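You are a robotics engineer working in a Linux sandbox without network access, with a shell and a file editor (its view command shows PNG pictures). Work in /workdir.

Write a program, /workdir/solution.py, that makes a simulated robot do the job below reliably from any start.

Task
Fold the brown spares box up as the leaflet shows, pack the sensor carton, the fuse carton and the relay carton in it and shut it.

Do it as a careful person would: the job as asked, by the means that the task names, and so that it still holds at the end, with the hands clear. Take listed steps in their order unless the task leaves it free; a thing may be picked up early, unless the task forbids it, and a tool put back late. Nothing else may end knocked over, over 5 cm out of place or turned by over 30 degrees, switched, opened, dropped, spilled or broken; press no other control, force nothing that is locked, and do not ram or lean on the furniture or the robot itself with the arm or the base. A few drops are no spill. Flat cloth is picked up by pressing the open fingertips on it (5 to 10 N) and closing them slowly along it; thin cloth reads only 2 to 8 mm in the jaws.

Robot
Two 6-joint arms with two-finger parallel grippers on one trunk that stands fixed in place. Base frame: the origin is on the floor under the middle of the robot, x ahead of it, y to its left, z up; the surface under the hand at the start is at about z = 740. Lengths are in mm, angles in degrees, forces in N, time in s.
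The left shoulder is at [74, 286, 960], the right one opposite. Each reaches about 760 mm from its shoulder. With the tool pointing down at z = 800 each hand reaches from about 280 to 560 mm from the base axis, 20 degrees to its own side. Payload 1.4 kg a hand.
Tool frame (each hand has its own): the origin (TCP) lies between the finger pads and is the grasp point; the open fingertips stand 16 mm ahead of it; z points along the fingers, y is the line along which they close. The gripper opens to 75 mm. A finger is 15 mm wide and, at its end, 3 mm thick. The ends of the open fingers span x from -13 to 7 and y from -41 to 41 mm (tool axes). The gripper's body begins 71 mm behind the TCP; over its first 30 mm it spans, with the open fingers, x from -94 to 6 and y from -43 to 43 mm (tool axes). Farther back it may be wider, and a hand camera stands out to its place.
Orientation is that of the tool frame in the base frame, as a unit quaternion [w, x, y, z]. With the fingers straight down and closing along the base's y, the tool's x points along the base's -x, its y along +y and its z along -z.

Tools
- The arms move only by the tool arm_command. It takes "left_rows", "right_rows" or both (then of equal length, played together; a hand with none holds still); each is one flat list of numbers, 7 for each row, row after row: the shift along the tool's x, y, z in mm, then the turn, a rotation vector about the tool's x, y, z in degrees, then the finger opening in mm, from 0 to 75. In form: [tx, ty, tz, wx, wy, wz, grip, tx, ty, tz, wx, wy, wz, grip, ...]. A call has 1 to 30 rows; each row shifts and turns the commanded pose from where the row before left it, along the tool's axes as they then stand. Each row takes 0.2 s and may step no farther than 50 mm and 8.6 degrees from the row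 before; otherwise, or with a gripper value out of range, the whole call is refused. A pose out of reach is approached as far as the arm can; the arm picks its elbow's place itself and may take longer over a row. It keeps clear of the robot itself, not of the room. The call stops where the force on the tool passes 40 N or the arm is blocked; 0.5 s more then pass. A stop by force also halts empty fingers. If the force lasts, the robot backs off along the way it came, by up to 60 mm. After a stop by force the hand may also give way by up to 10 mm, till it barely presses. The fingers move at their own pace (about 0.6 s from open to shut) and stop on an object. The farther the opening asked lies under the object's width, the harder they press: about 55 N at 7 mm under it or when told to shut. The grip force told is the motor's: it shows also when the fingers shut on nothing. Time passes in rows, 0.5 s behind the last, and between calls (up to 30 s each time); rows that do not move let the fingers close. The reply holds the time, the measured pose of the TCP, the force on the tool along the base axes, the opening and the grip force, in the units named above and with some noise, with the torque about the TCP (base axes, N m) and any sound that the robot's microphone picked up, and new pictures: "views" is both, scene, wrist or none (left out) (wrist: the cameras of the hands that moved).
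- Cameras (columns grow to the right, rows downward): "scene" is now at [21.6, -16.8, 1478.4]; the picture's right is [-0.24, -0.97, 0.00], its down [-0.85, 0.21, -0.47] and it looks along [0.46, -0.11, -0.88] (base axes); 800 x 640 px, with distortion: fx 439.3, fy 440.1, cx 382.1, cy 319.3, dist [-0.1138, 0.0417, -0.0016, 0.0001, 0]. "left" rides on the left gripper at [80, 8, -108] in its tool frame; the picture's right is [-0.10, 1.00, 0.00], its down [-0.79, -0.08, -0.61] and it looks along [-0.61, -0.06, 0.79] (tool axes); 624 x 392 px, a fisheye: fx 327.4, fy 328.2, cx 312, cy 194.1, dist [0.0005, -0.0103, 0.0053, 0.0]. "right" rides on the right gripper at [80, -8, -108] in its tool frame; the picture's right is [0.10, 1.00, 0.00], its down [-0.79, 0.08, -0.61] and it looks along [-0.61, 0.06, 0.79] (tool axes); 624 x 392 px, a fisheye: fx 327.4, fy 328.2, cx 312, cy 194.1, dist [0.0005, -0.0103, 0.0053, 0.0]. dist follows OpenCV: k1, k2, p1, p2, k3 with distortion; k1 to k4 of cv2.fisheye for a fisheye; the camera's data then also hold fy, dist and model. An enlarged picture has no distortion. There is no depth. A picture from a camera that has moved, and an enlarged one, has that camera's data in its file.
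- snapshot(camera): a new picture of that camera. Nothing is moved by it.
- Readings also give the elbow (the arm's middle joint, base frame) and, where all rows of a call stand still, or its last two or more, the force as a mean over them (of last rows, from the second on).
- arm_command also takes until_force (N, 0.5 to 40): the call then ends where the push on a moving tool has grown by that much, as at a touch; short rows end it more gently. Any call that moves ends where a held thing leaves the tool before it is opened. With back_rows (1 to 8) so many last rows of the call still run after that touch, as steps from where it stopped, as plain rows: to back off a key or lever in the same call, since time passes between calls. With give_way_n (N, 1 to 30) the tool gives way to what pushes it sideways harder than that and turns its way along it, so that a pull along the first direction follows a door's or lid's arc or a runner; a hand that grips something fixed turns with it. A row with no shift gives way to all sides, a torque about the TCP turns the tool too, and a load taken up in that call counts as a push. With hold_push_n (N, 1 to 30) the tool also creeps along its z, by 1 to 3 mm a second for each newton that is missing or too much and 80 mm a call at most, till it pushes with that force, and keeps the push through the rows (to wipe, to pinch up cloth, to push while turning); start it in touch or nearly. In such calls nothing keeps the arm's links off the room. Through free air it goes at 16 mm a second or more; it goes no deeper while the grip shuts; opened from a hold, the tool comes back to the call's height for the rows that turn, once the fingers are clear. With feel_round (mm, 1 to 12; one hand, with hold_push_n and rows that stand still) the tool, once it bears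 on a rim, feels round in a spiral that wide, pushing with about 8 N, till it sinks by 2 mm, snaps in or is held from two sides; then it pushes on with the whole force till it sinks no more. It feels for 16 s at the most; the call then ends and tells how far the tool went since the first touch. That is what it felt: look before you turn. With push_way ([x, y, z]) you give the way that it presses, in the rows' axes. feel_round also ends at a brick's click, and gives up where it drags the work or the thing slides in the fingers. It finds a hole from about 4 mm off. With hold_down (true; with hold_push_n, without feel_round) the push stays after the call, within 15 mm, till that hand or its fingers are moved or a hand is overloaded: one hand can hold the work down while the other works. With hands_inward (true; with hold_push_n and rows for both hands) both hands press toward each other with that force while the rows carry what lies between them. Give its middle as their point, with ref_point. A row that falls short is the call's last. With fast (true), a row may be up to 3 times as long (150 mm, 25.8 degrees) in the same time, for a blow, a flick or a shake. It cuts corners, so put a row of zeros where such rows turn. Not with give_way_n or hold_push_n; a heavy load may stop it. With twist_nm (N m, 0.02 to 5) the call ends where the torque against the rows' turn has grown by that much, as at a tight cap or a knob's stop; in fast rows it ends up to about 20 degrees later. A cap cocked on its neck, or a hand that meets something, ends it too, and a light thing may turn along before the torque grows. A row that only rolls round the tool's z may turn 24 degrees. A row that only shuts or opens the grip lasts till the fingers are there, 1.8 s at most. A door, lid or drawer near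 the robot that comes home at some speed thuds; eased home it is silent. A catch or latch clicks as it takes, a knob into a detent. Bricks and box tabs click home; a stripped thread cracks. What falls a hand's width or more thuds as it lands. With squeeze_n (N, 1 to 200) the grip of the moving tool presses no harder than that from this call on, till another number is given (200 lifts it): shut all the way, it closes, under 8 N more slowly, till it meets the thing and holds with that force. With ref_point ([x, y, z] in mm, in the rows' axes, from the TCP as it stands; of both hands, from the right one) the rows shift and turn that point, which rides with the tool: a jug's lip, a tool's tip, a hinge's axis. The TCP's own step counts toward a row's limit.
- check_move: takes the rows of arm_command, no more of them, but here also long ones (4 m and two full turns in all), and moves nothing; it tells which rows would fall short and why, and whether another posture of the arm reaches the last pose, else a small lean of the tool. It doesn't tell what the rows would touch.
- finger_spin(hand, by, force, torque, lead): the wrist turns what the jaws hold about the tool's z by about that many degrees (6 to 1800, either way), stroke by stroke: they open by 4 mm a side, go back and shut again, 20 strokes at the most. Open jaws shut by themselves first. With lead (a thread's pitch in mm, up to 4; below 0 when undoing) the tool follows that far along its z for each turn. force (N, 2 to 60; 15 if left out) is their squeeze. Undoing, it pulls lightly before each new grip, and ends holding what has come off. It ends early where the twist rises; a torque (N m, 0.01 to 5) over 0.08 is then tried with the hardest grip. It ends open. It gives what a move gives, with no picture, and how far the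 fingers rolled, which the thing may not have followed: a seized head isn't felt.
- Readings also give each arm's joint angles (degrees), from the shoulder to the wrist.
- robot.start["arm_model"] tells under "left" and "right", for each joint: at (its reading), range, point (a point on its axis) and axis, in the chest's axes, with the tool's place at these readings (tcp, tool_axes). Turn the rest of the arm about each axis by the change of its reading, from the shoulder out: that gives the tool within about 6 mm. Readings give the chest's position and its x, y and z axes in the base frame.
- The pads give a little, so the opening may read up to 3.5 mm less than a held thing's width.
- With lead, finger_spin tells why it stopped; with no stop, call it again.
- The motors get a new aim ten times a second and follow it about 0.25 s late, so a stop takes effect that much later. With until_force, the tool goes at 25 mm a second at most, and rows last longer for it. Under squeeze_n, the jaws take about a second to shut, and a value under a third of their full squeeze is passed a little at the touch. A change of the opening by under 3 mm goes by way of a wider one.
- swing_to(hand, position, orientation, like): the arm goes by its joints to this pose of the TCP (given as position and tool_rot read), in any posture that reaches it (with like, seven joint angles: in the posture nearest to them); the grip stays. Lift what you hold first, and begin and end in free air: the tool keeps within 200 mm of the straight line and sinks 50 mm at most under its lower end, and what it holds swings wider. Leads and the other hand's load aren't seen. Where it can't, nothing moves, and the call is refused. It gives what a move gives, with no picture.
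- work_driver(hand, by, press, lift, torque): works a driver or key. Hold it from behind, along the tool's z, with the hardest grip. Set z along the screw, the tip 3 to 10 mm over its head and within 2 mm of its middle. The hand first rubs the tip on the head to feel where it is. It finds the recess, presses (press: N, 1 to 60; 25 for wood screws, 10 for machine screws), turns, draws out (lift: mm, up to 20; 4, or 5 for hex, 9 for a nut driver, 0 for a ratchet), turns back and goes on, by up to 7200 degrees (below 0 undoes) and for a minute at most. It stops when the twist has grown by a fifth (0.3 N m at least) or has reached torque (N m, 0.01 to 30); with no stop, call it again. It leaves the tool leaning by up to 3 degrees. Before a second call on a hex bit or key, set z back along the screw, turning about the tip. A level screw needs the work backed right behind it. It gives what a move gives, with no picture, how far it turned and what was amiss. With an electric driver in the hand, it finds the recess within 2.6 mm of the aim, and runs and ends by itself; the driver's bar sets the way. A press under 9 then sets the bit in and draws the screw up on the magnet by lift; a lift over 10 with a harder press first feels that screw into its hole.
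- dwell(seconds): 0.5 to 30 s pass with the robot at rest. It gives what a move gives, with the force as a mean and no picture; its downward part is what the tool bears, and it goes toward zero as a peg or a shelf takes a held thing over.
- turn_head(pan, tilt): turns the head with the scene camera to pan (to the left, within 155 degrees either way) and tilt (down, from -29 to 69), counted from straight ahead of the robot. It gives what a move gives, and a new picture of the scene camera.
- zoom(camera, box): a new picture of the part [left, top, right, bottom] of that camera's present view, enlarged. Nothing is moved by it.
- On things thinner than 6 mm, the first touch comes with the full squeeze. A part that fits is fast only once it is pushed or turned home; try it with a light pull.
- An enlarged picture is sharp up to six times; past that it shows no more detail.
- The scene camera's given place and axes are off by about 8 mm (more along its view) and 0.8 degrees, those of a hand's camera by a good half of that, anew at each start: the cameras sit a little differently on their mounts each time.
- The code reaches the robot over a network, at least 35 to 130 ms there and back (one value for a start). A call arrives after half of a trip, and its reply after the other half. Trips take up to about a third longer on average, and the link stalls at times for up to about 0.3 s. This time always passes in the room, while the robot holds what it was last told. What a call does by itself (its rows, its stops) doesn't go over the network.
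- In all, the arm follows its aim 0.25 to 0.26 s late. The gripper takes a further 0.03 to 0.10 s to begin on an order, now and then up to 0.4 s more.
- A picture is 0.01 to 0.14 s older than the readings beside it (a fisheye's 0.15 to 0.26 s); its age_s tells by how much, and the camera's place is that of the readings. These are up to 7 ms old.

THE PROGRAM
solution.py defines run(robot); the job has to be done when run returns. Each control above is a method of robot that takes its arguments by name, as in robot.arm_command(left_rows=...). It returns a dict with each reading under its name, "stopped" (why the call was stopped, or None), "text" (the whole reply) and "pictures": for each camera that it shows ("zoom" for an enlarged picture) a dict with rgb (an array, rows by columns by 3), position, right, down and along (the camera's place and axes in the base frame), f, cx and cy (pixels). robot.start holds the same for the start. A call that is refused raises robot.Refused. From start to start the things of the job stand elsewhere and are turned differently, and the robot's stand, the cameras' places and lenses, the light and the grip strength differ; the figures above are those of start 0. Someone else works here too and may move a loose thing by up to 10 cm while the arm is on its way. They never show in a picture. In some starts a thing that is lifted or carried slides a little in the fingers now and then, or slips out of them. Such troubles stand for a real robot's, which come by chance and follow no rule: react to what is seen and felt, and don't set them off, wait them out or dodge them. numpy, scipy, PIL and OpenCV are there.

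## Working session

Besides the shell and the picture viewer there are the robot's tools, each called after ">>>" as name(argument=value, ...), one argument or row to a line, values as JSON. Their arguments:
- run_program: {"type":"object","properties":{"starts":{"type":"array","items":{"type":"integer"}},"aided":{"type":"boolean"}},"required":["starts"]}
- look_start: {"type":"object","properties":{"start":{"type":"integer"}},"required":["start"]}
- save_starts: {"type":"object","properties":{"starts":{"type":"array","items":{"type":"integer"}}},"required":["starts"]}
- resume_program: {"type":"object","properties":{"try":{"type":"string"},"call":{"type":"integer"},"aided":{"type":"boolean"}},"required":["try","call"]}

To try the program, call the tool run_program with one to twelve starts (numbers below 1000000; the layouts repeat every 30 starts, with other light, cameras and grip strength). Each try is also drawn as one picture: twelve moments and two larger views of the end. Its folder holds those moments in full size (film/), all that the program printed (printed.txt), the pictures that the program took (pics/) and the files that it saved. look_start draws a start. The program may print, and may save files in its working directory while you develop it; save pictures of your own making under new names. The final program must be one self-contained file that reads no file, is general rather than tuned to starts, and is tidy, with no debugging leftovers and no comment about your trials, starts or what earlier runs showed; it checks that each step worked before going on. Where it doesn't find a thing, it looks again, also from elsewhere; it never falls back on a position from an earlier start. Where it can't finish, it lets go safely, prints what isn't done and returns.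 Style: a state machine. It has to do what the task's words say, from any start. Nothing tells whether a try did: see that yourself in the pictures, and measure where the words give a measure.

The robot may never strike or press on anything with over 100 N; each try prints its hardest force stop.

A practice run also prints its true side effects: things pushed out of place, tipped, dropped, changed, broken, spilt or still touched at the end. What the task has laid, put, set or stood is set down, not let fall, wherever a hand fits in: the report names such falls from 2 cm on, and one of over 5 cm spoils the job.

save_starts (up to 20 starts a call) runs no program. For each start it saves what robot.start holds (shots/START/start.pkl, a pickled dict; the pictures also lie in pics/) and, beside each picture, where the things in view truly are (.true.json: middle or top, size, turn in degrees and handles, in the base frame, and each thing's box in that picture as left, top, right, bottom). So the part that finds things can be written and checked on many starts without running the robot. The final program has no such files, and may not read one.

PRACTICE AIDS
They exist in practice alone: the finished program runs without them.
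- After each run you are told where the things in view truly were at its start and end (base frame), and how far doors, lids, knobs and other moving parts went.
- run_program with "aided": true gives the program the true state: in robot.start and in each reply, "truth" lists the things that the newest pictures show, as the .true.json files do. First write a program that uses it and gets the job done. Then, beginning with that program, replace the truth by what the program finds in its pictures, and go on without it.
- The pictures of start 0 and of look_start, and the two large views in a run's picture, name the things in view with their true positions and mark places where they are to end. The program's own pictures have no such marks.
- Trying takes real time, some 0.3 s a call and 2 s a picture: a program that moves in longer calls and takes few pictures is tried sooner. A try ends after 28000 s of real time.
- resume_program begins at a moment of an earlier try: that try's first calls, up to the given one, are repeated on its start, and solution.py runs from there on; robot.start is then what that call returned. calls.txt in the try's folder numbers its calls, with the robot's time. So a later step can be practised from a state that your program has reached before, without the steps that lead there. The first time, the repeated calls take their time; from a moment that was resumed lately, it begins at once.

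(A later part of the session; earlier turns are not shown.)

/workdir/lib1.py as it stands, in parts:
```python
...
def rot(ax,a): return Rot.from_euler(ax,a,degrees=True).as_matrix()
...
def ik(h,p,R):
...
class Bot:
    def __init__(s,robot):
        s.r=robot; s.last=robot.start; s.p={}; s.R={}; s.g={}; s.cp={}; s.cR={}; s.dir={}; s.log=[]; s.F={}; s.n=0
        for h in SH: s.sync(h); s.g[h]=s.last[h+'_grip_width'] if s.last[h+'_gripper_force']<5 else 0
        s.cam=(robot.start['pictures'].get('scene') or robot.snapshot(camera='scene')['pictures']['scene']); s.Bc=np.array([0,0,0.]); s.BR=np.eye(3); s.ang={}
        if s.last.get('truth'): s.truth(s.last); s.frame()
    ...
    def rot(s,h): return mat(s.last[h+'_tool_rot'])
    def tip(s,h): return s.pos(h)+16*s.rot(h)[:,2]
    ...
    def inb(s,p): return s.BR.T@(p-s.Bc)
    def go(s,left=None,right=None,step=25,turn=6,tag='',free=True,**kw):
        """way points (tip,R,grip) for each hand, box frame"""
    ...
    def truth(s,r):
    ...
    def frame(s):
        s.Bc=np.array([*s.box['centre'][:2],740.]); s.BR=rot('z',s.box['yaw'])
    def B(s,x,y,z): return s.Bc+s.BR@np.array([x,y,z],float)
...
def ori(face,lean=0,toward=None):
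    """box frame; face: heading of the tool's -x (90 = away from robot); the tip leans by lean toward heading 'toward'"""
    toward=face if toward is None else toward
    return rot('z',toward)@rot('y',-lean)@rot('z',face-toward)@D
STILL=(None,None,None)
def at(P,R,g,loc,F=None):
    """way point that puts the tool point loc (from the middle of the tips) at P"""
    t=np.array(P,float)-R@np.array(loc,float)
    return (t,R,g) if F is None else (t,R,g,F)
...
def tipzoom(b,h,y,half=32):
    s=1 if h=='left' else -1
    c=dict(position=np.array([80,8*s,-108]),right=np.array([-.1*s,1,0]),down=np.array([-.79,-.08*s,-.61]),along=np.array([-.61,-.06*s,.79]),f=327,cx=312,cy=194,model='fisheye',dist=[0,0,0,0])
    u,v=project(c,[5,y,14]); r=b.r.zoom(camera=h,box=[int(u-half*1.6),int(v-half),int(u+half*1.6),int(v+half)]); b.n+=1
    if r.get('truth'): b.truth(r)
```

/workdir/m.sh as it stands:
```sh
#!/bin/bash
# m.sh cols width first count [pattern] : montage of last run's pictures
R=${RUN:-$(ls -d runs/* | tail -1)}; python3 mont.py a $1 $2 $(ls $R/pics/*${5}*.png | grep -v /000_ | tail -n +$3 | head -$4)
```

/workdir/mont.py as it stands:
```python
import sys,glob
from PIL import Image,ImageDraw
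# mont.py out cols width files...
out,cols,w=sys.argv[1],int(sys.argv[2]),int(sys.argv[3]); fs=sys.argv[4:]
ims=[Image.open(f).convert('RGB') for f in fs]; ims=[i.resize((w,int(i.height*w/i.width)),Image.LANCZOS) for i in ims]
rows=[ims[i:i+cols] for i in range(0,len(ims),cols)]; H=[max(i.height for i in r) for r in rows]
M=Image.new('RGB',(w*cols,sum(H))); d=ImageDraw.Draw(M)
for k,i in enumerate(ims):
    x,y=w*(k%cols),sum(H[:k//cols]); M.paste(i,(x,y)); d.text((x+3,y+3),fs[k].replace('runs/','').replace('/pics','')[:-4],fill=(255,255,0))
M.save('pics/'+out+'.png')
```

View /workdir/pics/a.png

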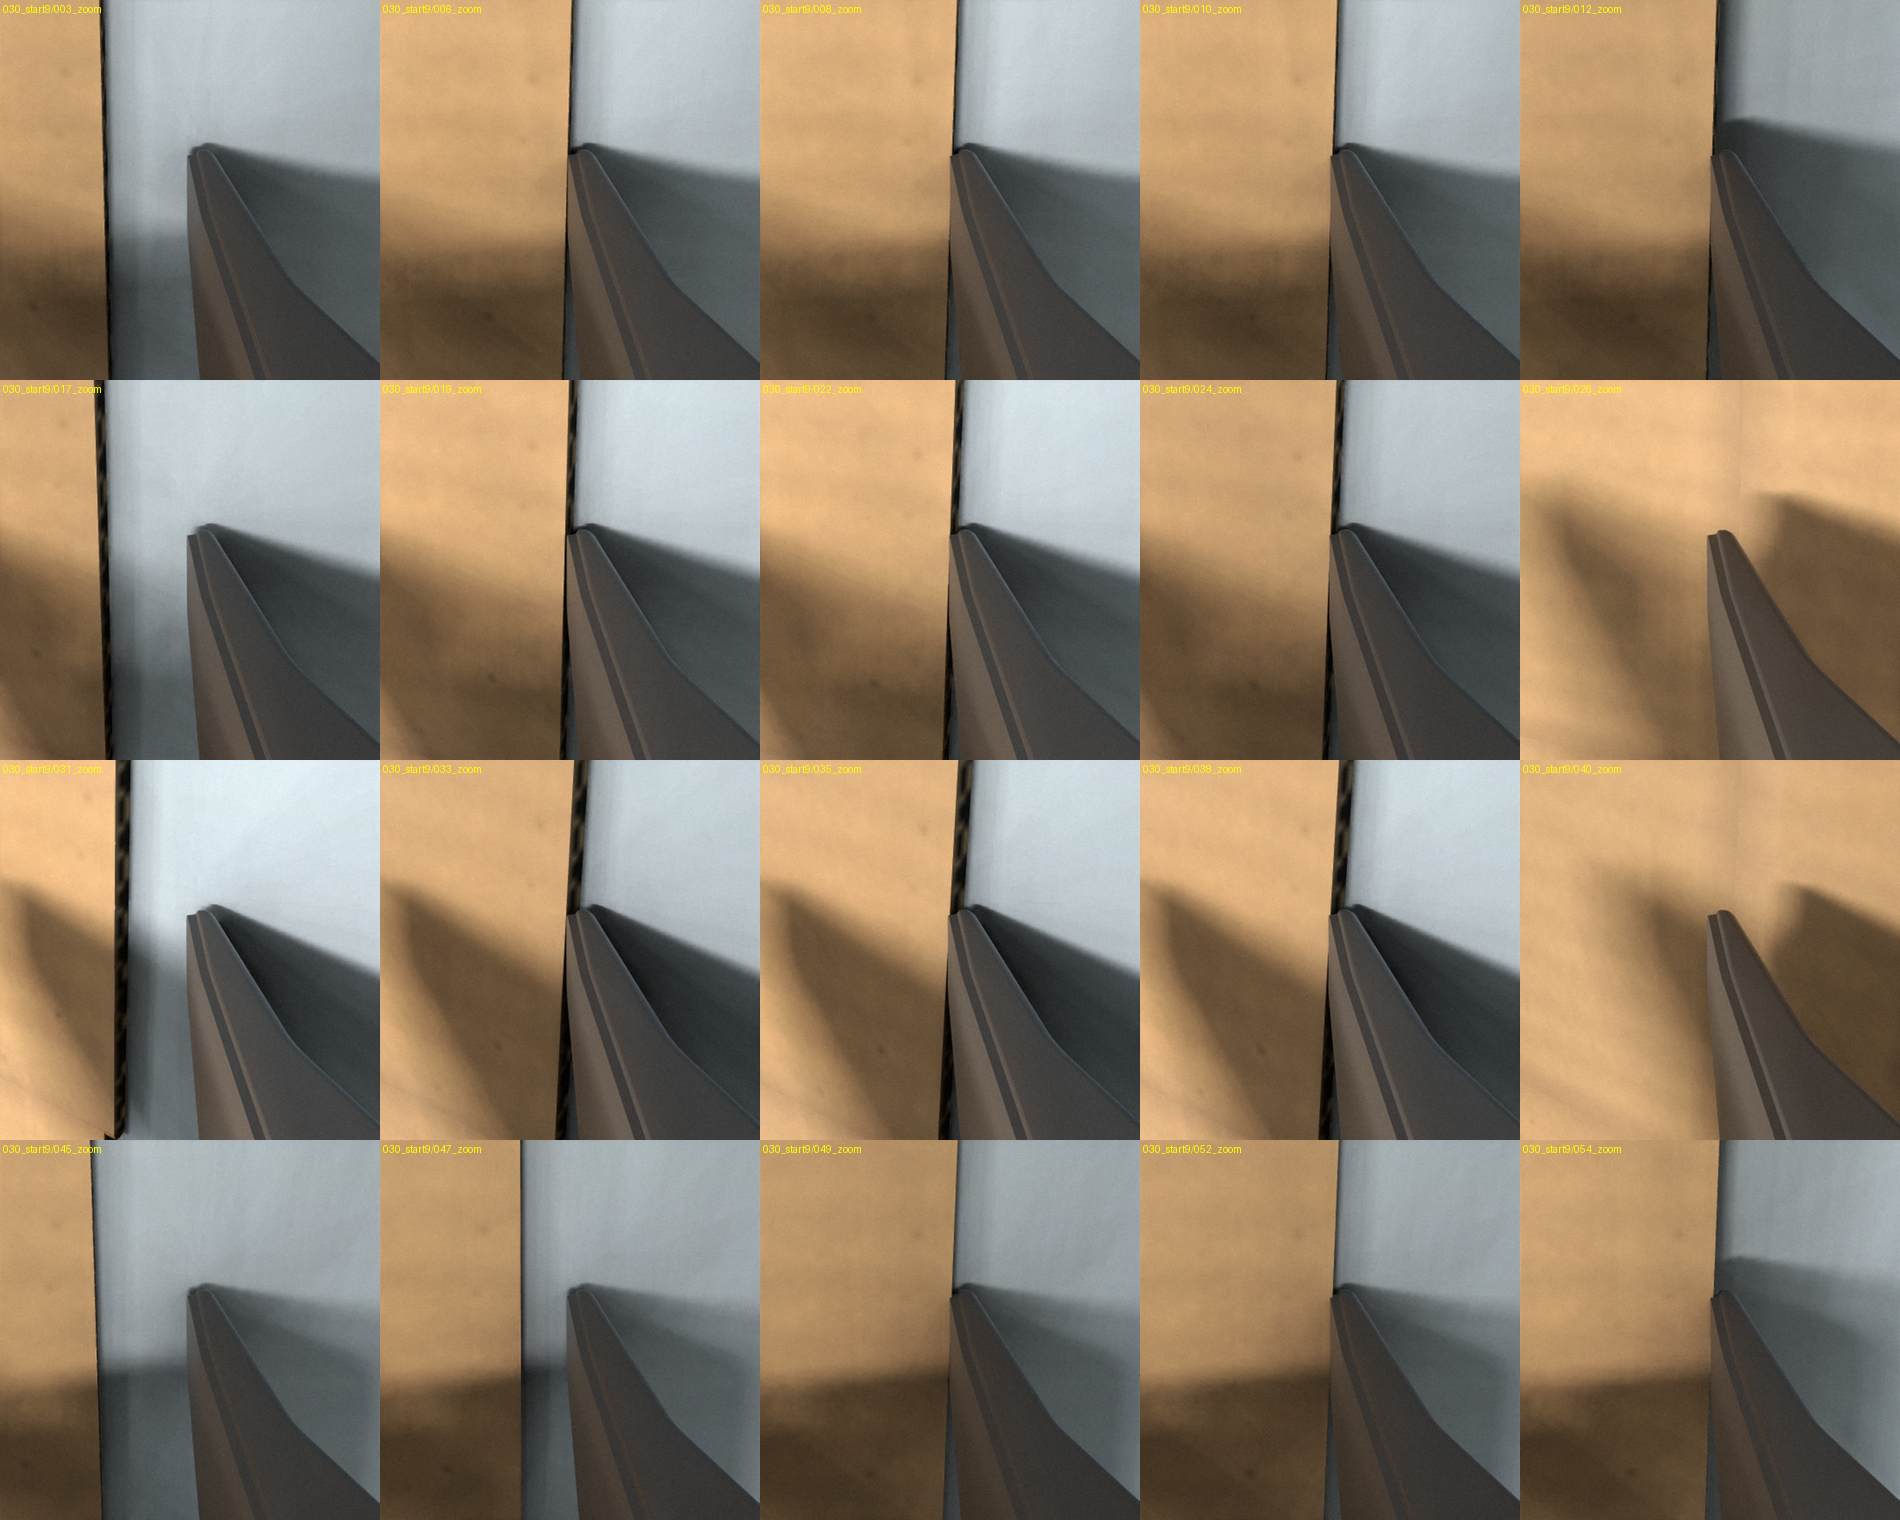

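```bash
cd /workdir
cat > e5.py <<'E'
def run(robot):
    b=Bot(robot); H=ori(90,35,180); X=-139.8; Y=35; g=40
    def A(P,R,g,F=None): return at(P,R,g,(0,g/2,0),F)
    R=ori(90,6,0)
    b.go(left=A([X-8,Y,20],R,g),right=([115,Y,20],H,0),tag=None)
    b.go(left=[A([X-3,Y,0],R,g),A([X-3,Y,0],R,g,[0,0,-6])],right=[([115,Y,3],H,0),([115,Y,3],H,0,[0,0,-10])],tag=None,step=8)
    b.go(left=A([X-3,Y,0],R,g,[4,0,-6]),right=([108,Y,3],H,0,[-10,0,-10]),tag=None,step=5)
    b.go(left=[A([X-3,Y,0],R,g,[10,0,-f]) for f in (6,6,5,4,3)],right=(None,None,None,[-8,0,-16]),tag='load',step=5)
    def w(a,l,N=10,T=0,r=241):
        c,s=np.cos(np.radians(a)),np.sin(np.radians(a))
        return A([98.5-r*c,Y,r*s],ori(90,l,0),g,[N*c+T*s,0,-N*s+T*c])
    b.go(left=[A([X-3,Y,0],R,g,[10,0,-f]) for f in (2,1,0)]+[w(.5,6),w(1,6),w(1.5,6),w(2,6),w(5,6),w(10,10)],tag='lift',views='wrist')
    for a,l in ((20,20),(30,28),(40,36),(50,44),(60,50),(70,50)):
        b.go(left=[w(a-5,l-4,T=a/25),w(a,l,T=a/25)],tag=f'a{a}',step=12); tipzoom(b,'left',20)
    b.go(left=[w(a,45,3) for a in (65,60,55,50,45,40)]+[w(40,45,0,r=300)],tag='back',views='wrist')
    robot.dwell(seconds=20); b.go(left=[STILL],tag='wait',views='both')
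E
cat lib1.py e5.py > solution.py
```

```text
(no output)
```

>>> run_program(
  starts=[9],
  aided=true,
)

```text
start 9: the program ran to its end; ended at 43 s after 20 calls; force stops 0; side effects: spares box right side is still touched; picture: runs/031_start9/film.png
truly, at the start (base frame, mm): brown spares box middle [382.0, -9.0, 741.0], turned -100.0 degrees; sensor carton middle [440.0, 360.0, 752.0], turned -113.0 degrees; brown spares box inside top [383.0, -9.0, 743.0], turned -100.0 degrees; fuse carton middle [457.0, -315.0, 750.0], turned -175.0 degrees; relay carton middle [311.0, -227.0, 753.0], turned 16.0 degrees; brown spares box left front ear middle [312.0, 126.0, 741.0], turned to 0.0 degrees (shut 90.0, open 0.0); brown spares box front wall middle [292.0, 7.0, 741.0], turned to -0.0 degrees (shut 90.0, open 0.0); brown spares box left side middle [403.0, 110.0, 741.0], turned to 0.0 degrees (shut 90.0, open 0.0); brown spares box wall top middle [270.0, 11.0, 741.0], turned to -0.0 degrees (shut 90.0, open 0.0); brown spares box inner wall middle [249.0, 15.0, 741.0], turned to -0.0 degrees (shut 90.0, open 0.0); brown spares box left back ear middle [491.0, 94.0, 741.0], turned to 0.0 degrees (shut 90.0, open 0.0); brown spares box back wall middle [471.0, -24.0, 741.0], turned to -0.0 degrees (shut 90.0, open 0.0); brown spares box right front ear middle [271.0, -111.0, 741.0], turned to 0.0 degrees (shut 90.0, open 0.0); brown spares box right side middle [361.0, -127.0, 741.0], turned to 0.0 degrees (shut 90.0, open 0.0); brown spares box right back ear middle [449.0, -143.0, 741.0], turned to 0.0 degrees (shut 90.0, open 0.0); brown spares box left lid wing middle [577.0, 70.0, 741.0], turned to 0.0 degrees (shut 90.0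, open 0.0)
truly, at the end (base frame, mm): brown spares box middle [382.0, 4.0, 741.0], turned -100.0 degrees; sensor carton middle [440.0, 360.0, 752.0], turned -113.0 degrees; brown spares box inside top [384.0, 3.0, 743.0], turned -100.0 degrees; fuse carton middle [457.0, -315.0, 750.0], turned -175.0 degrees; relay carton middle [311.0, -227.0, 753.0], turned 16.0 degrees; brown spares box right side middle [362.0, -115.0, 741.0], turned to 0.0 degrees (shut 90.0, open 0.0); brown spares box right back ear middle [451.0, -130.0, 742.0], turned to 0.3 degrees (shut 90.0, open 0.0); brown spares box right front ear middle [271.0, -100.0, 742.0], turned to 0.0 degrees (shut 90.0, open 0.0); brown spares box back wall middle [472.0, -12.0, 741.0], turned to 0.0 degrees (shut 90.0, open 0.0); brown spares box right lid wing middle [540.0, -136.0, 742.0], turned to 1.1 degrees (shut 90.0, open 0.0); brown spares box front wall middle [293.0, 19.0, 742.0], turned to 0.0 degrees (shut 90.0, open 0.0); brown spares box lid middle [556.0, -26.0, 742.0], turned to 0.1 degrees (shut 90.0, open 0.0); brown spares box wall top middle [271.0, 23.0, 742.0], turned to -0.0 degrees (shut 90.0, open 0.0); brown spares box inner wall middle [249.0, 26.0, 742.0], turned to -0.0 degrees (shut 90.0, open 0.0); brown spares box left side middle [403.0, 122.0, 742.0], turned to 1.1 degrees (shut 90.0, open 0.0); brown spares box left back ear middle [491.0, 107.0, 742.0], turned to -0.0 degrees (shut 90.0, open 0.0)
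truly, parts that move: brown spares box left front ear turns from 90 (shut) to 0 (open) degrees: 0 at the start, -0.1 to 0 on the way, -0.1 at the end; brown spares box front wall turns from 90 (shut) to 0 (open) degrees: -0 at the start, -0 to 0.1 on the way, 0 at the end; brown spares box left side turns from 90 (shut) to 0 (open) degrees: 0 at the start, 0 to 1.2 on the way, 1.1 at the end; brown spares box wall top turns from 90 (shut) to 0 (open) degrees: -0 at the start, -0 to -0 on the way, -0 at the end; brown spares box inner wall turns from 90 (shut) to 0 (open) degrees: -0 at the start, -0 to -0 on the way, -0 at the end; brown spares box left back ear turns from 90 (shut) to 0 (open) degrees: 0 at the start, 0 to 0 on the way, -0 at the end; brown spares box back wall turns from 90 (shut) to 0 (open) degrees: -0 at the start, -0 to 2.2 on the way, 0 at the end; brown spares box right front ear turns from 90 (shut) to 0 (open) degrees: 0 at the start, 0 to 0 on the way, 0 at the end
       box [382, -9, 741] -100 tilt 0
4 load   t7.1 l tip [-119.6   34.3    2.2] err [ 3.3 -0.7  0.1] F [-7.5  0.4  5.8] g 40.6
4 load   t7.1 r tip [98.9 31.9  0.4] err [-9.1 -3.1 -2.6] F [ 5.4 -3.3 11. ] g 0.0
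5 lift   t9.5 l tip [-119.    34.2   38.5] err [ 0.1 -0.8 -6.8] F [-4.6 -1.3 -1.5] g 40.6
       BW=2 RS=8 box [382, 1, 756] -100 tilt 8
6 a20    t11.2 l tip [-83.4  28.   85.6] err [25.8 -7.  -3.7] F [ 0.2 -0.7 -1.6] g 40.0
       LS=1 RLW=1 box [382, 2, 741] -100 tilt 0
8 a30    t12.8 l tip [-67.9  27.3 122.6] err [24.6 -7.7 -7.3] F [ 0.5 -1.1 -2.7] g 40.0
10 a40    t14.3 l tip [-49.3  25.1 153. ] err [ 20.6  -9.9 -13.7] F [-0.2 -1.5 -3. ] g 40.0
12 a50    t15.9 l tip [-27.9  26.4 178.7] err [ 14.1  -8.6 -19.8] F [-0.3  0.6 -2.4] g 40.0
       LS=1 RLW=1 box [382, 3, 741] -100 tilt 0
14 a60    t17.5 l tip [  0.   26.4 196.3] err [  9.2  -8.6 -27.8] F [0.5 8.6 0.9] g 40.0
16 a70    t19.0 l tip [ 34.8  26.3 217.3] err [  5.9  -8.7 -24.4] F [0.2 3.7 1.7] g 40.0
18 back   t21.5 l tip [-118.3   40.1  206.5] err [-1.1  5.1 -0.4] F [ 2.  -5.9 -0.9] g 40.0
19 wait   t42.9 l tip [-119.4   36.3  207.4] err [-2.2  1.3  0.5] F [ 1.2 -4.6 -0.3] g 40.0
       LS=1 RLW=1 box [382, 4, 741] -100 tilt 0
```

```bash
cd /workdir && cat > e5.py <<'E'
def run(robot):
    b=Bot(robot); H=ori(90,25,180); X=-139.8; Y=35; g=40
    def A(P,R,g,F=None): return at(P,R,g,(0,g/2,0),F)
    for k in (0,-1):
        R=ori(90,6,0); print('K',k)
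        b.go(left=A([X-8,Y,20],R,g),right=([120,Y,20],H,0),tag=None)
        b.go(left=[A([X-3,Y,0],R,g),A([X-3,Y,0],R,g,[0,0,-6])],right=[([120,Y,3],H,0),([120,Y,3],H,0,[0,0,-10])],tag=None,step=8)
        b.go(left=A([X-3,Y,0],R,g,[4,0,-6]),right=([113,Y,3],H,0,[-10,0,-10]),tag=None,step=5)
        b.go(left=[A([X-3,Y,0],R,g,[12,0,-f]) for f in (6,6,5,4,3,2,1,0)],right=(None,None,None,[-8,0,-16]),tag=None,step=5)
        def w(a,N=12,T=0,r=241):
            c,s=np.cos(np.radians(a)),np.sin(np.radians(a))
            return A([98.5-r*c,Y,r*s],ori(90,6+k*a,0),g,[N*c+T*s,0,-N*s+T*c])
        a0=0
        for a in (3,7,11,15,20,26):
            b.go(left=[w(x) for x in np.linspace(a0,a,6)],tag=f'a{a}'); tipzoom(b,'left',20,16); a0=a
        b.go(left=[w(a,0),w(a,0,r=270)],right=[([113,Y,3],H,0,[0,0,-6]),([120,Y,3],H,0,[4,0,-6]),([120,Y,3],H,0),([120,Y,20],H,0)],tag=None,views='wrist'); b.truth(b.last); b.frame()
E
cat lib1.py e5.py > solution.py
```

```text
(no output)
```

>>> run_program(
  starts=[9],
  aided=true,
)

```text
start 9: the program ran to its end; ended at 41 s after 34 calls; force stops 0; side effects: none; picture: runs/032_start9/film.png
truly, at the start (base frame, mm): brown spares box middle [382.0, -9.0, 741.0], turned -100.0 degrees; sensor carton middle [440.0, 360.0, 752.0], turned -113.0 degrees; brown spares box inside top [383.0, -9.0, 743.0], turned -100.0 degrees; fuse carton middle [457.0, -315.0, 750.0], turned -175.0 degrees; relay carton middle [311.0, -227.0, 753.0], turned 16.0 degrees; brown spares box left front ear middle [312.0, 126.0, 741.0], turned to 0.0 degrees (shut 90.0, open 0.0); brown spares box front wall middle [292.0, 7.0, 741.0], turned to -0.0 degrees (shut 90.0, open 0.0); brown spares box left side middle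 [403.0, 110.0, 741.0], turned to 0.0 degrees (shut 90.0, open 0.0); brown spares box wall top middle [270.0, 11.0, 741.0], turned to -0.0 degrees (shut 90.0, open 0.0); brown spares box inner wall middle [249.0, 15.0, 741.0], turned to -0.0 degrees (shut 90.0, open 0.0); brown spares box left back ear middle [491.0, 94.0, 741.0], turned to 0.0 degrees (shut 90.0, open 0.0); brown spares box back wall middle [471.0, -24.0, 741.0], turned to -0.0 degrees (shut 90.0, open 0.0); brown spares box right front ear middle [271.0, -111.0, 741.0], turned to 0.0 degrees (shut 90.0, open 0.0); brown spares box right side middle [361.0, -127.0, 741.0], turned to 0.0 degrees (shut 90.0, open 0.0); brown spares box right back ear middle [449.0, -143.0, 741.0], turned to 0.0 degrees (shut 90.0, open 0.0); brown spares box left lid wing middle [577.0, 70.0, 741.0], turned to 0.0 degrees (shut 90.0, open 0.0)
truly, at the end (base frame, mm): brown spares box middle [356.0, -20.0, 741.0], turned -87.0 degrees; sensor carton middle [440.0, 360.0, 752.0], turned -113.0 degrees; brown spares box inside top [358.0, -20.0, 743.0], turned -87.0 degrees; fuse carton middle [457.0, -315.0, 750.0], turned -175.0 degrees; relay carton middle [311.0, -227.0, 753.0], turned 16.0 degrees; brown spares box right side middle [362.0, -141.0, 744.0], turned to 6.3 degrees (shut 90.0, open 0.0); brown spares box right back ear middle [452.0, -136.0, 744.0], turned to 0.4 degrees (shut 90.0, open 0.0); brown spares box left back ear middle [440.0, 104.0, 742.0], turned to -0.1 degrees (shut 90.0, open 0.0); brown spares box right front ear middle [270.0, -145.0, 744.0], turned to 0.1 degrees (shut 90.0, open 0.0); brown spares box left side middle [350.0, 100.0, 742.0], turned to 1.0 degrees (shut 90.0,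 open 0.0); brown spares box back wall middle [446.0, -16.0, 741.0], turned to -0.0 degrees (shut 90.0, open 0.0); brown spares box right lid wing middle [540.0, -122.0, 742.0], turned to 1.5 degrees (shut 90.0, open 0.0); brown spares box left lid wing middle [529.0, 100.0, 742.0], turned to -0.0 degrees (shut 90.0, open 0.0); brown spares box front wall middle [265.0, -25.0, 742.0], turned to 0.0 degrees (shut 90.0, open 0.0); brown spares box lid middle [532.0, -11.0, 742.0], turned to 0.0 degrees (shut 90.0, open 0.0); brown spares box wall top middle [243.0, -26.0, 742.0], turned to -0.0 degrees (shut 90.0, open 0.0)
truly, parts that move: brown spares box left front ear turns from 90 (shut) to 0 (open) degrees: 0 at the start, 0 to 0.1 on the way, 0.1 at the end; brown spares box front wall turns from 90 (shut) to 0 (open) degrees: -0 at the start, -0 to 0.2 on the way, 0 at the end; brown spares box left side turns from 90 (shut) to 0 (open) degrees: 0 at the start, 0 to 2.8 on the way, 1 at the end; brown spares box wall top turns from 90 (shut) to 0 (open) degrees: -0 at the start, -0 to -0 on the way, -0 at the end; brown spares box inner wall turns from 90 (shut) to 0 (open) degrees: -0 at the start, -0 to -0 on the way, -0 at the end; brown spares box left back ear turns from 90 (shut) to 0 (open) degrees: 0 at the start, -0.1 to 0 on the way, -0.1 at the end; brown spares box back wall turns from 90 (shut) to 0 (open) degrees: -0 at the start, -0 to 6.3 on the way, -0 at the end; brown spares box right front ear turns from 90 (shut) to 0 (open) degrees: 0 at the start, 0 to 0.1 on the way, 0.1 at the end
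       box [382, -9, 741] -100 tilt 0
K 0
5 a3     t9.5 l tip [-118.3   34.4    9.5] err [ 4.  -0.6 -5.2] F [-8.4 -0.2 -3.6] g 40.6
       RS=1 box [383, 1, 744] -100 tilt 1
7 a7     t11.4 l tip [-117.1   33.6   25.3] err [ 3.7 -1.4 -6.2] F [-8.6  0.2 -1.6] g 40.6
       BW=2 RS=5 box [383, 0, 751] -100 tilt 5
9 a11    t13.4 l tip [-115.7   33.4   40.3] err [ 2.4 -1.6 -7.8] F [-8.2  0.9 -2.4] g 40.6
       BW=2 RS=9 box [383, -1, 757] -100 tilt 9
11 a15    t15.3 l tip [-112.5   32.7   56.3] err [ 1.9 -2.3 -8.2] F [-9.6  0.4 -2.4] g 40.6
       BW=3 LS=2 RLW=1 RS=12 box [382, -2, 763] -99 tilt 12
13 a20    t17.3 l tip [-107.3   31.8   75.3] err [ 0.8 -3.2 -9.3] F [-8.9 -0.1 -1.3] g 40.6
       BW=4 L=1 LS=3 RLW=2 RS=17 box [381, -4, 771] -99 tilt 17
15 a26    t19.3 l tip [-98.2  31.6 100.2] err [ 0.  -3.4 -7.6] F [-9.3 -1.1 -0.2] g 40.6
       BW=6 L=2 LS=3 RLW=2 RS=23 box [381, -8, 782] -99 tilt 23
       RLW=1 RS=5 box [368, -15, 741] -93 tilt 0
K -1
22 a3     t29.7 l tip [-119.4   35.5   11.9] err [ 2.8  0.5 -1.7] F [-8.8 -0.1 -2.4] g 40.6
       LS=1 RLW=1 RS=2 box [369, -4, 746] -93 tilt 2
24 a7     t31.6 l tip [-118.    35.1   26.9] err [ 2.7  0.1 -2.1] F [-7.9  0.1 -1.9] g 40.6
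       BW=2 LS=2 RLW=1 RS=6 box [368, -5, 753] -93 tilt 6
26 a11    t33.5 l tip [-114.8   34.2   45.1] err [ 3.3 -0.8  0.8] F [-10.6  -5.3   0.5] g 40.6
       BW=3 LS=2 RLW=1 RS=11 box [368, -6, 761] -93 tilt 11
28 a15    t35.5 l tip [-111.1   33.7   59.7] err [ 3.5 -1.3  0.5] F [-11.8  -6.7   1. ] g 40.6
       BW=4 L=1 LS=2 RLW=2 RS=15 box [368, -8, 768] -93 tilt 15
30 a20    t37.4 l tip [-105.2   33.2   77.4] err [ 3.3 -1.8 -0.2] F [-11.7  -5.9   1.8] g 40.6
       BW=5 L=2 LS=2 RLW=2 RS=20 box [368, -10, 776] -93 tilt 20
32 a26    t39.4 l tip [-97.1  32.2  96.4] err [ 2.2 -2.8 -2.4] F [-12.6  -6.7   0.6] g 40.6
       BW=6 L=2 LS=2 RLW=3 RS=25 box [367, -14, 785] -93 tilt 25
       RLW=2 RS=6 box [356, -20, 741] -87 tilt 0
```

```bash
cd /workdir && ./m.sh 6 300 1 20 zoom
```

```text
(no output)
```

View /workdir/pics/a.png

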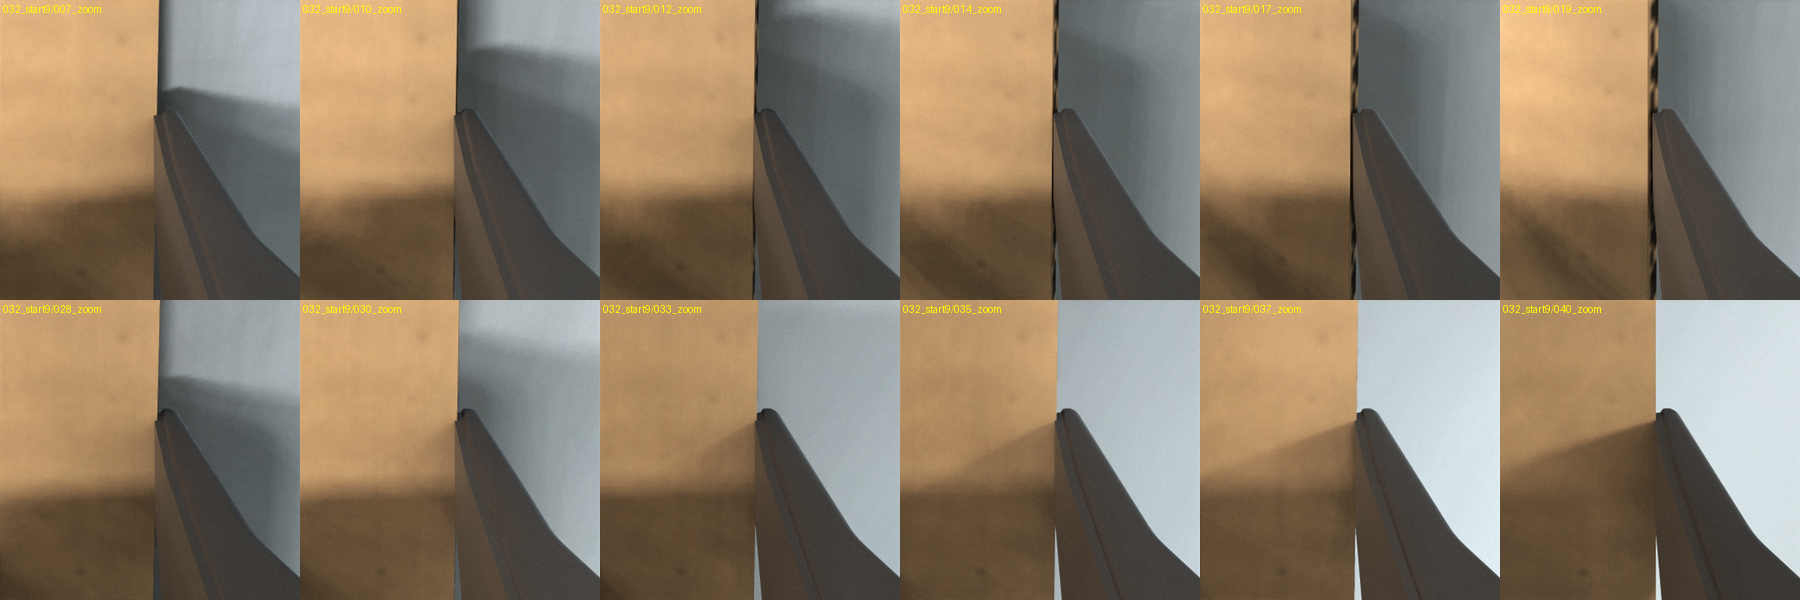

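```bash
cd /workdir
cat > lib2.py <<'E'
def mirror(pts): return [(-x,y) for x,y in pts[::-1]]
def sym(pts): return pts+mirror(pts)
PANELS={'F':(None,(0,0),0,sym([(101.5,-71.5),(101.5,71.5)])),
 'FW':('F',(0,-71.5),270,sym([(102.5,-109.7),(102.5,-71.5)])),
 'WT':('FW',(0,-109.7),270,sym([(98.5,-116.4),(98.5,-109.7)])),
 'IW':('WT',(0,-116.4),270,sym([(96,-152.5),(98.5,-116.4)])),
 'BW':('F',(0,71.5),90,sym([(101,71.5),(101,109.8)])),
 'L':('BW',(0,109.8),90,sym([(97,109.8),(97,242.7)])),
 'LF':('L',(0,242.7),90,sym([(91.5,242.7),(80,273)]))}
for _n,_s in (('R',1),('L',-1)):
    _m=(lambda p:p) if _s>0 else mirror
    PANELS[_n+'S']=('F',(101.5*_s,0),90-90*_s,_m([(101.5,-68.2),(139.8,-68.2),(139.8,68.2),(101.5,68.2)]))
    PANELS[_n+'FE']=(_n+'S',(0,-68.2),270,_m([(104.5,-116.5),(128.5,-116.5),(138.5,-96.5),(138.5,-68.2),(104.5,-68.2)]))
    PANELS[_n+'BE']=(_n+'S',(0,68.2),90,_m([(104.5,68.2),(138.5,68.2),(138.5,94),(128.5,114),(104.5,114)]))
    PANELS[_n+'LW']=('L',(97*_s,0),90-90*_s,_m([(97,116),(108,120),(119,132),(127,148),(127,224),(97,236)]))
def head(a): return np.array([np.cos(np.radians(a)),np.sin(np.radians(a)),0])
def about(p,axis,a):
    T=np.eye(4); T[:3,:3]=Rot.from_rotvec(np.array(axis,float)*a,degrees=True).as_matrix(); T[:3,3]=p-T[:3,:3]@p; return T
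def shift(*p):
    T=np.eye(4); T[:3,3]=p; return T
def panel(n,ang):
    par,piv,out,_=PANELS[n]
    return np.eye(4) if par is None else panel(par,ang)@about(np.array([*piv,1.5]),head(out-90),ang.get(n,0))
def pinch(T,x,y,heading,up,g=0,F=None,back=0):
    """tips at (x,y) of a panel, tool z along heading in its plane, tool y along up*normal"""
    z=head(heading); yy=np.array([0,0,up*1.]); R=T[:3,:3]@np.stack([np.cross(yy,z),yy,z],1)
    t=(T@[x,y,1.5,1])[:3]-back*R[:,2]
    return (t,R,g) if F is None else (t,R,g,F)
def span(a,b,d): return np.linspace(a,b,int(np.ceil(abs(b-a)/d))+1)[1:]
HAND={1:'right',-1:'left'}; NM={1:'R',-1:'L'}
def mir(s,w):
    """a way point of the right hand, mirrored for the left when s<0"""
    if isinstance(w,list): return [mir(s,x) for x in w]
    if s>0: return w
    M=np.diag([-1.,1,1]); t,R,g,*F=w
    return (None if t is None else M@t,None if R is None else M@R@np.diag([1.,-1,1]),g,*[M@f for f in F])
def go(b,s,a=None,o=None,**kw):
    return b.go(**{HAND[k*s]:mir(s,w) for k,w in ((1,a),(-1,o)) if w is not None},**kw)
def stages(robot,L):
    b=Bot(robot); i0=0; stop=open('/workdir/stop.txt').read().split()
    if robot.start.get('t',1)>0:
        f=open('/workdir/resume.txt').read().strip(); b.__dict__.update(pickle.load(open(f,'rb'))); i0=[s.__name__ for s in L].index(f.split('ck_')[1][:-4])+1
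    for st in L[i0:]:
        print('==',st.__name__); st(b); b.go(left=[STILL],tag=None)
        pickle.dump({k:v for k,v in b.__dict__.items() if k not in('r','last','log')},open(f'ck_{st.__name__}.pkl','wb')); open('ck.txt','a').write(f"{st.__name__} {b.last['t']}\n")
        if st.__name__ in stop: break
E
sed -i "s/^        s.cam=(robot.start\['pictures'\].get('scene') or robot.snapshot(camera='scene')\['pictures'\]\['scene'\])/        s.cam=robot.start['pictures'].get('scene')/" lib1.py
cat > ck.sh <<'E'
#!/bin/bash
# ck.sh stop [run stage]: build solution.py; with run+stage print the call to resume from
cd /workdir; cat lib1.py lib2.py ${EXP:-e7.py} > solution.py; echo $1 > stop.txt
if [ -n "$2" ]; then R=$(ls -d runs/$2*); echo /workdir/$R/ck_$3.pkl > resume.txt; T=$(grep "^$3 " $R/ck.txt | cut -d' ' -f2); echo $R $(grep " $T s arm" $R/calls.txt); fi
E
chmod +x ck.sh
cat > e7.py <<'E'
def tiltup(b):
    H=ori(90,30,180); X=-139.8; Y=35; g=40; R=ori(90,6,0)
    def A(P,R,g,F=None): return at(P,R,g,(0,g/2,0),F)
    b.go(left=A([X-8,Y,20],R,g),right=([118,Y,20],H,0),tag=None)
    b.go(left=[A([X-3,Y,0],R,g),A([X-3,Y,0],R,g,[0,0,-6])],right=[([118,Y,3],H,0),([118,Y,3],H,0,[0,0,-10])],tag=None,step=8)
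    b.go(left=A([X-3,Y,0],R,g,[4,0,-6]),right=([111,Y,3],H,0,[-10,0,-10]),tag=None,step=5)
    b.go(left=[A([X-3,Y,0],R,g,[12,0,-f]) for f in (6,6,5,4,3,2,1,0)],right=(None,None,None,[-9,0,-16]),tag=None,step=5)
    def w(a,N=12,r=241):
        c,s=np.cos(np.radians(a)),np.sin(np.radians(a))
        return A([98.5-r*c,Y,r*s],R,g,[N*c,0,-N*s])
    b.go(left=[w(a) for a in [*span(0,3,.5),*span(3,20,.8)]],tag='a20',views='wrist')
    b.go(left=[w(a) for a in span(20,42,1)],tag='a42',views='wrist')
    b.go(left=[w(a,8) for a in span(42,18,1.5)]+[w(18,4),w(18,0),w(18,0,265)],tag='down',views='both')
def side_w(a,g=0,h=3,back=0,T=np.eye(4)):
    return pinch(T@shift(0,0,h)@panel('RS',{'RS':a}),113,5,160,1,g,back=back)
def leftside(b):
    s=-1; t=b.box['tilt']; b.frame(); b.Bc-=b.BR[:,0]*101.5*(1-np.cos(np.radians(t)))
    T=about(np.array([-101.5,0,1.5]),[0,-1,0],t); a=35-t
    go(b,s,[side_w(a,40,-9,45,T),side_w(a,40,-9,0,T)],tag='over',views='wrist',step=15)
    go(b,s,[side_w(a,g,h,0,T) for g,h in ((30,-8),(20,-6),(10,-4),(0,-2),(0,0),(0,0))],tag='pinch',views='wrist')
    b.go(right=[(None,None,None,[0,0,-3]),(b.inb(b.tip('right'))+[10,0,40],None,0),([220,0,100],None,0)],tag=None)
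    a0=35
    for top in (70,115):
        go(b,s,[side_w(a0)]*3+[side_w(x) for x in span(a0,top,5)],tag=f'{top}',views='wrist'); a0=top-22
        go(b,s,[side_w(x) for x in span(top,a0,5)]+[side_w(a0,30,0)]*3,tag='rel',views='wrist')
    b.r.dwell(seconds=20); b.go(left=[STILL],tag='wait',views='wrist')
def run(robot): stages(robot,[tiltup,leftside])
E
./ck.sh none; python3 -c "
exec(open('solution.py').read())
for a in (35,90,120):
  t,R,g=side_w(a); B=rot('z',-90); print(R[:,0],ik('right',B@(t-16*R[:,2])+[380,0,740],B@R))
"
```

```text
[-0.3 -0.9 -0.2] [  6.8  41.1 137.4 -37.1  46.4  34.4]
[-0.  -0.9 -0.3] [ 33.1  31.3 115.5  16.2 -10.8  31.5]
[ 0.2 -0.9 -0.3] [ 44.4  50.2  87.2  48.5 -35.1  40.8]
```

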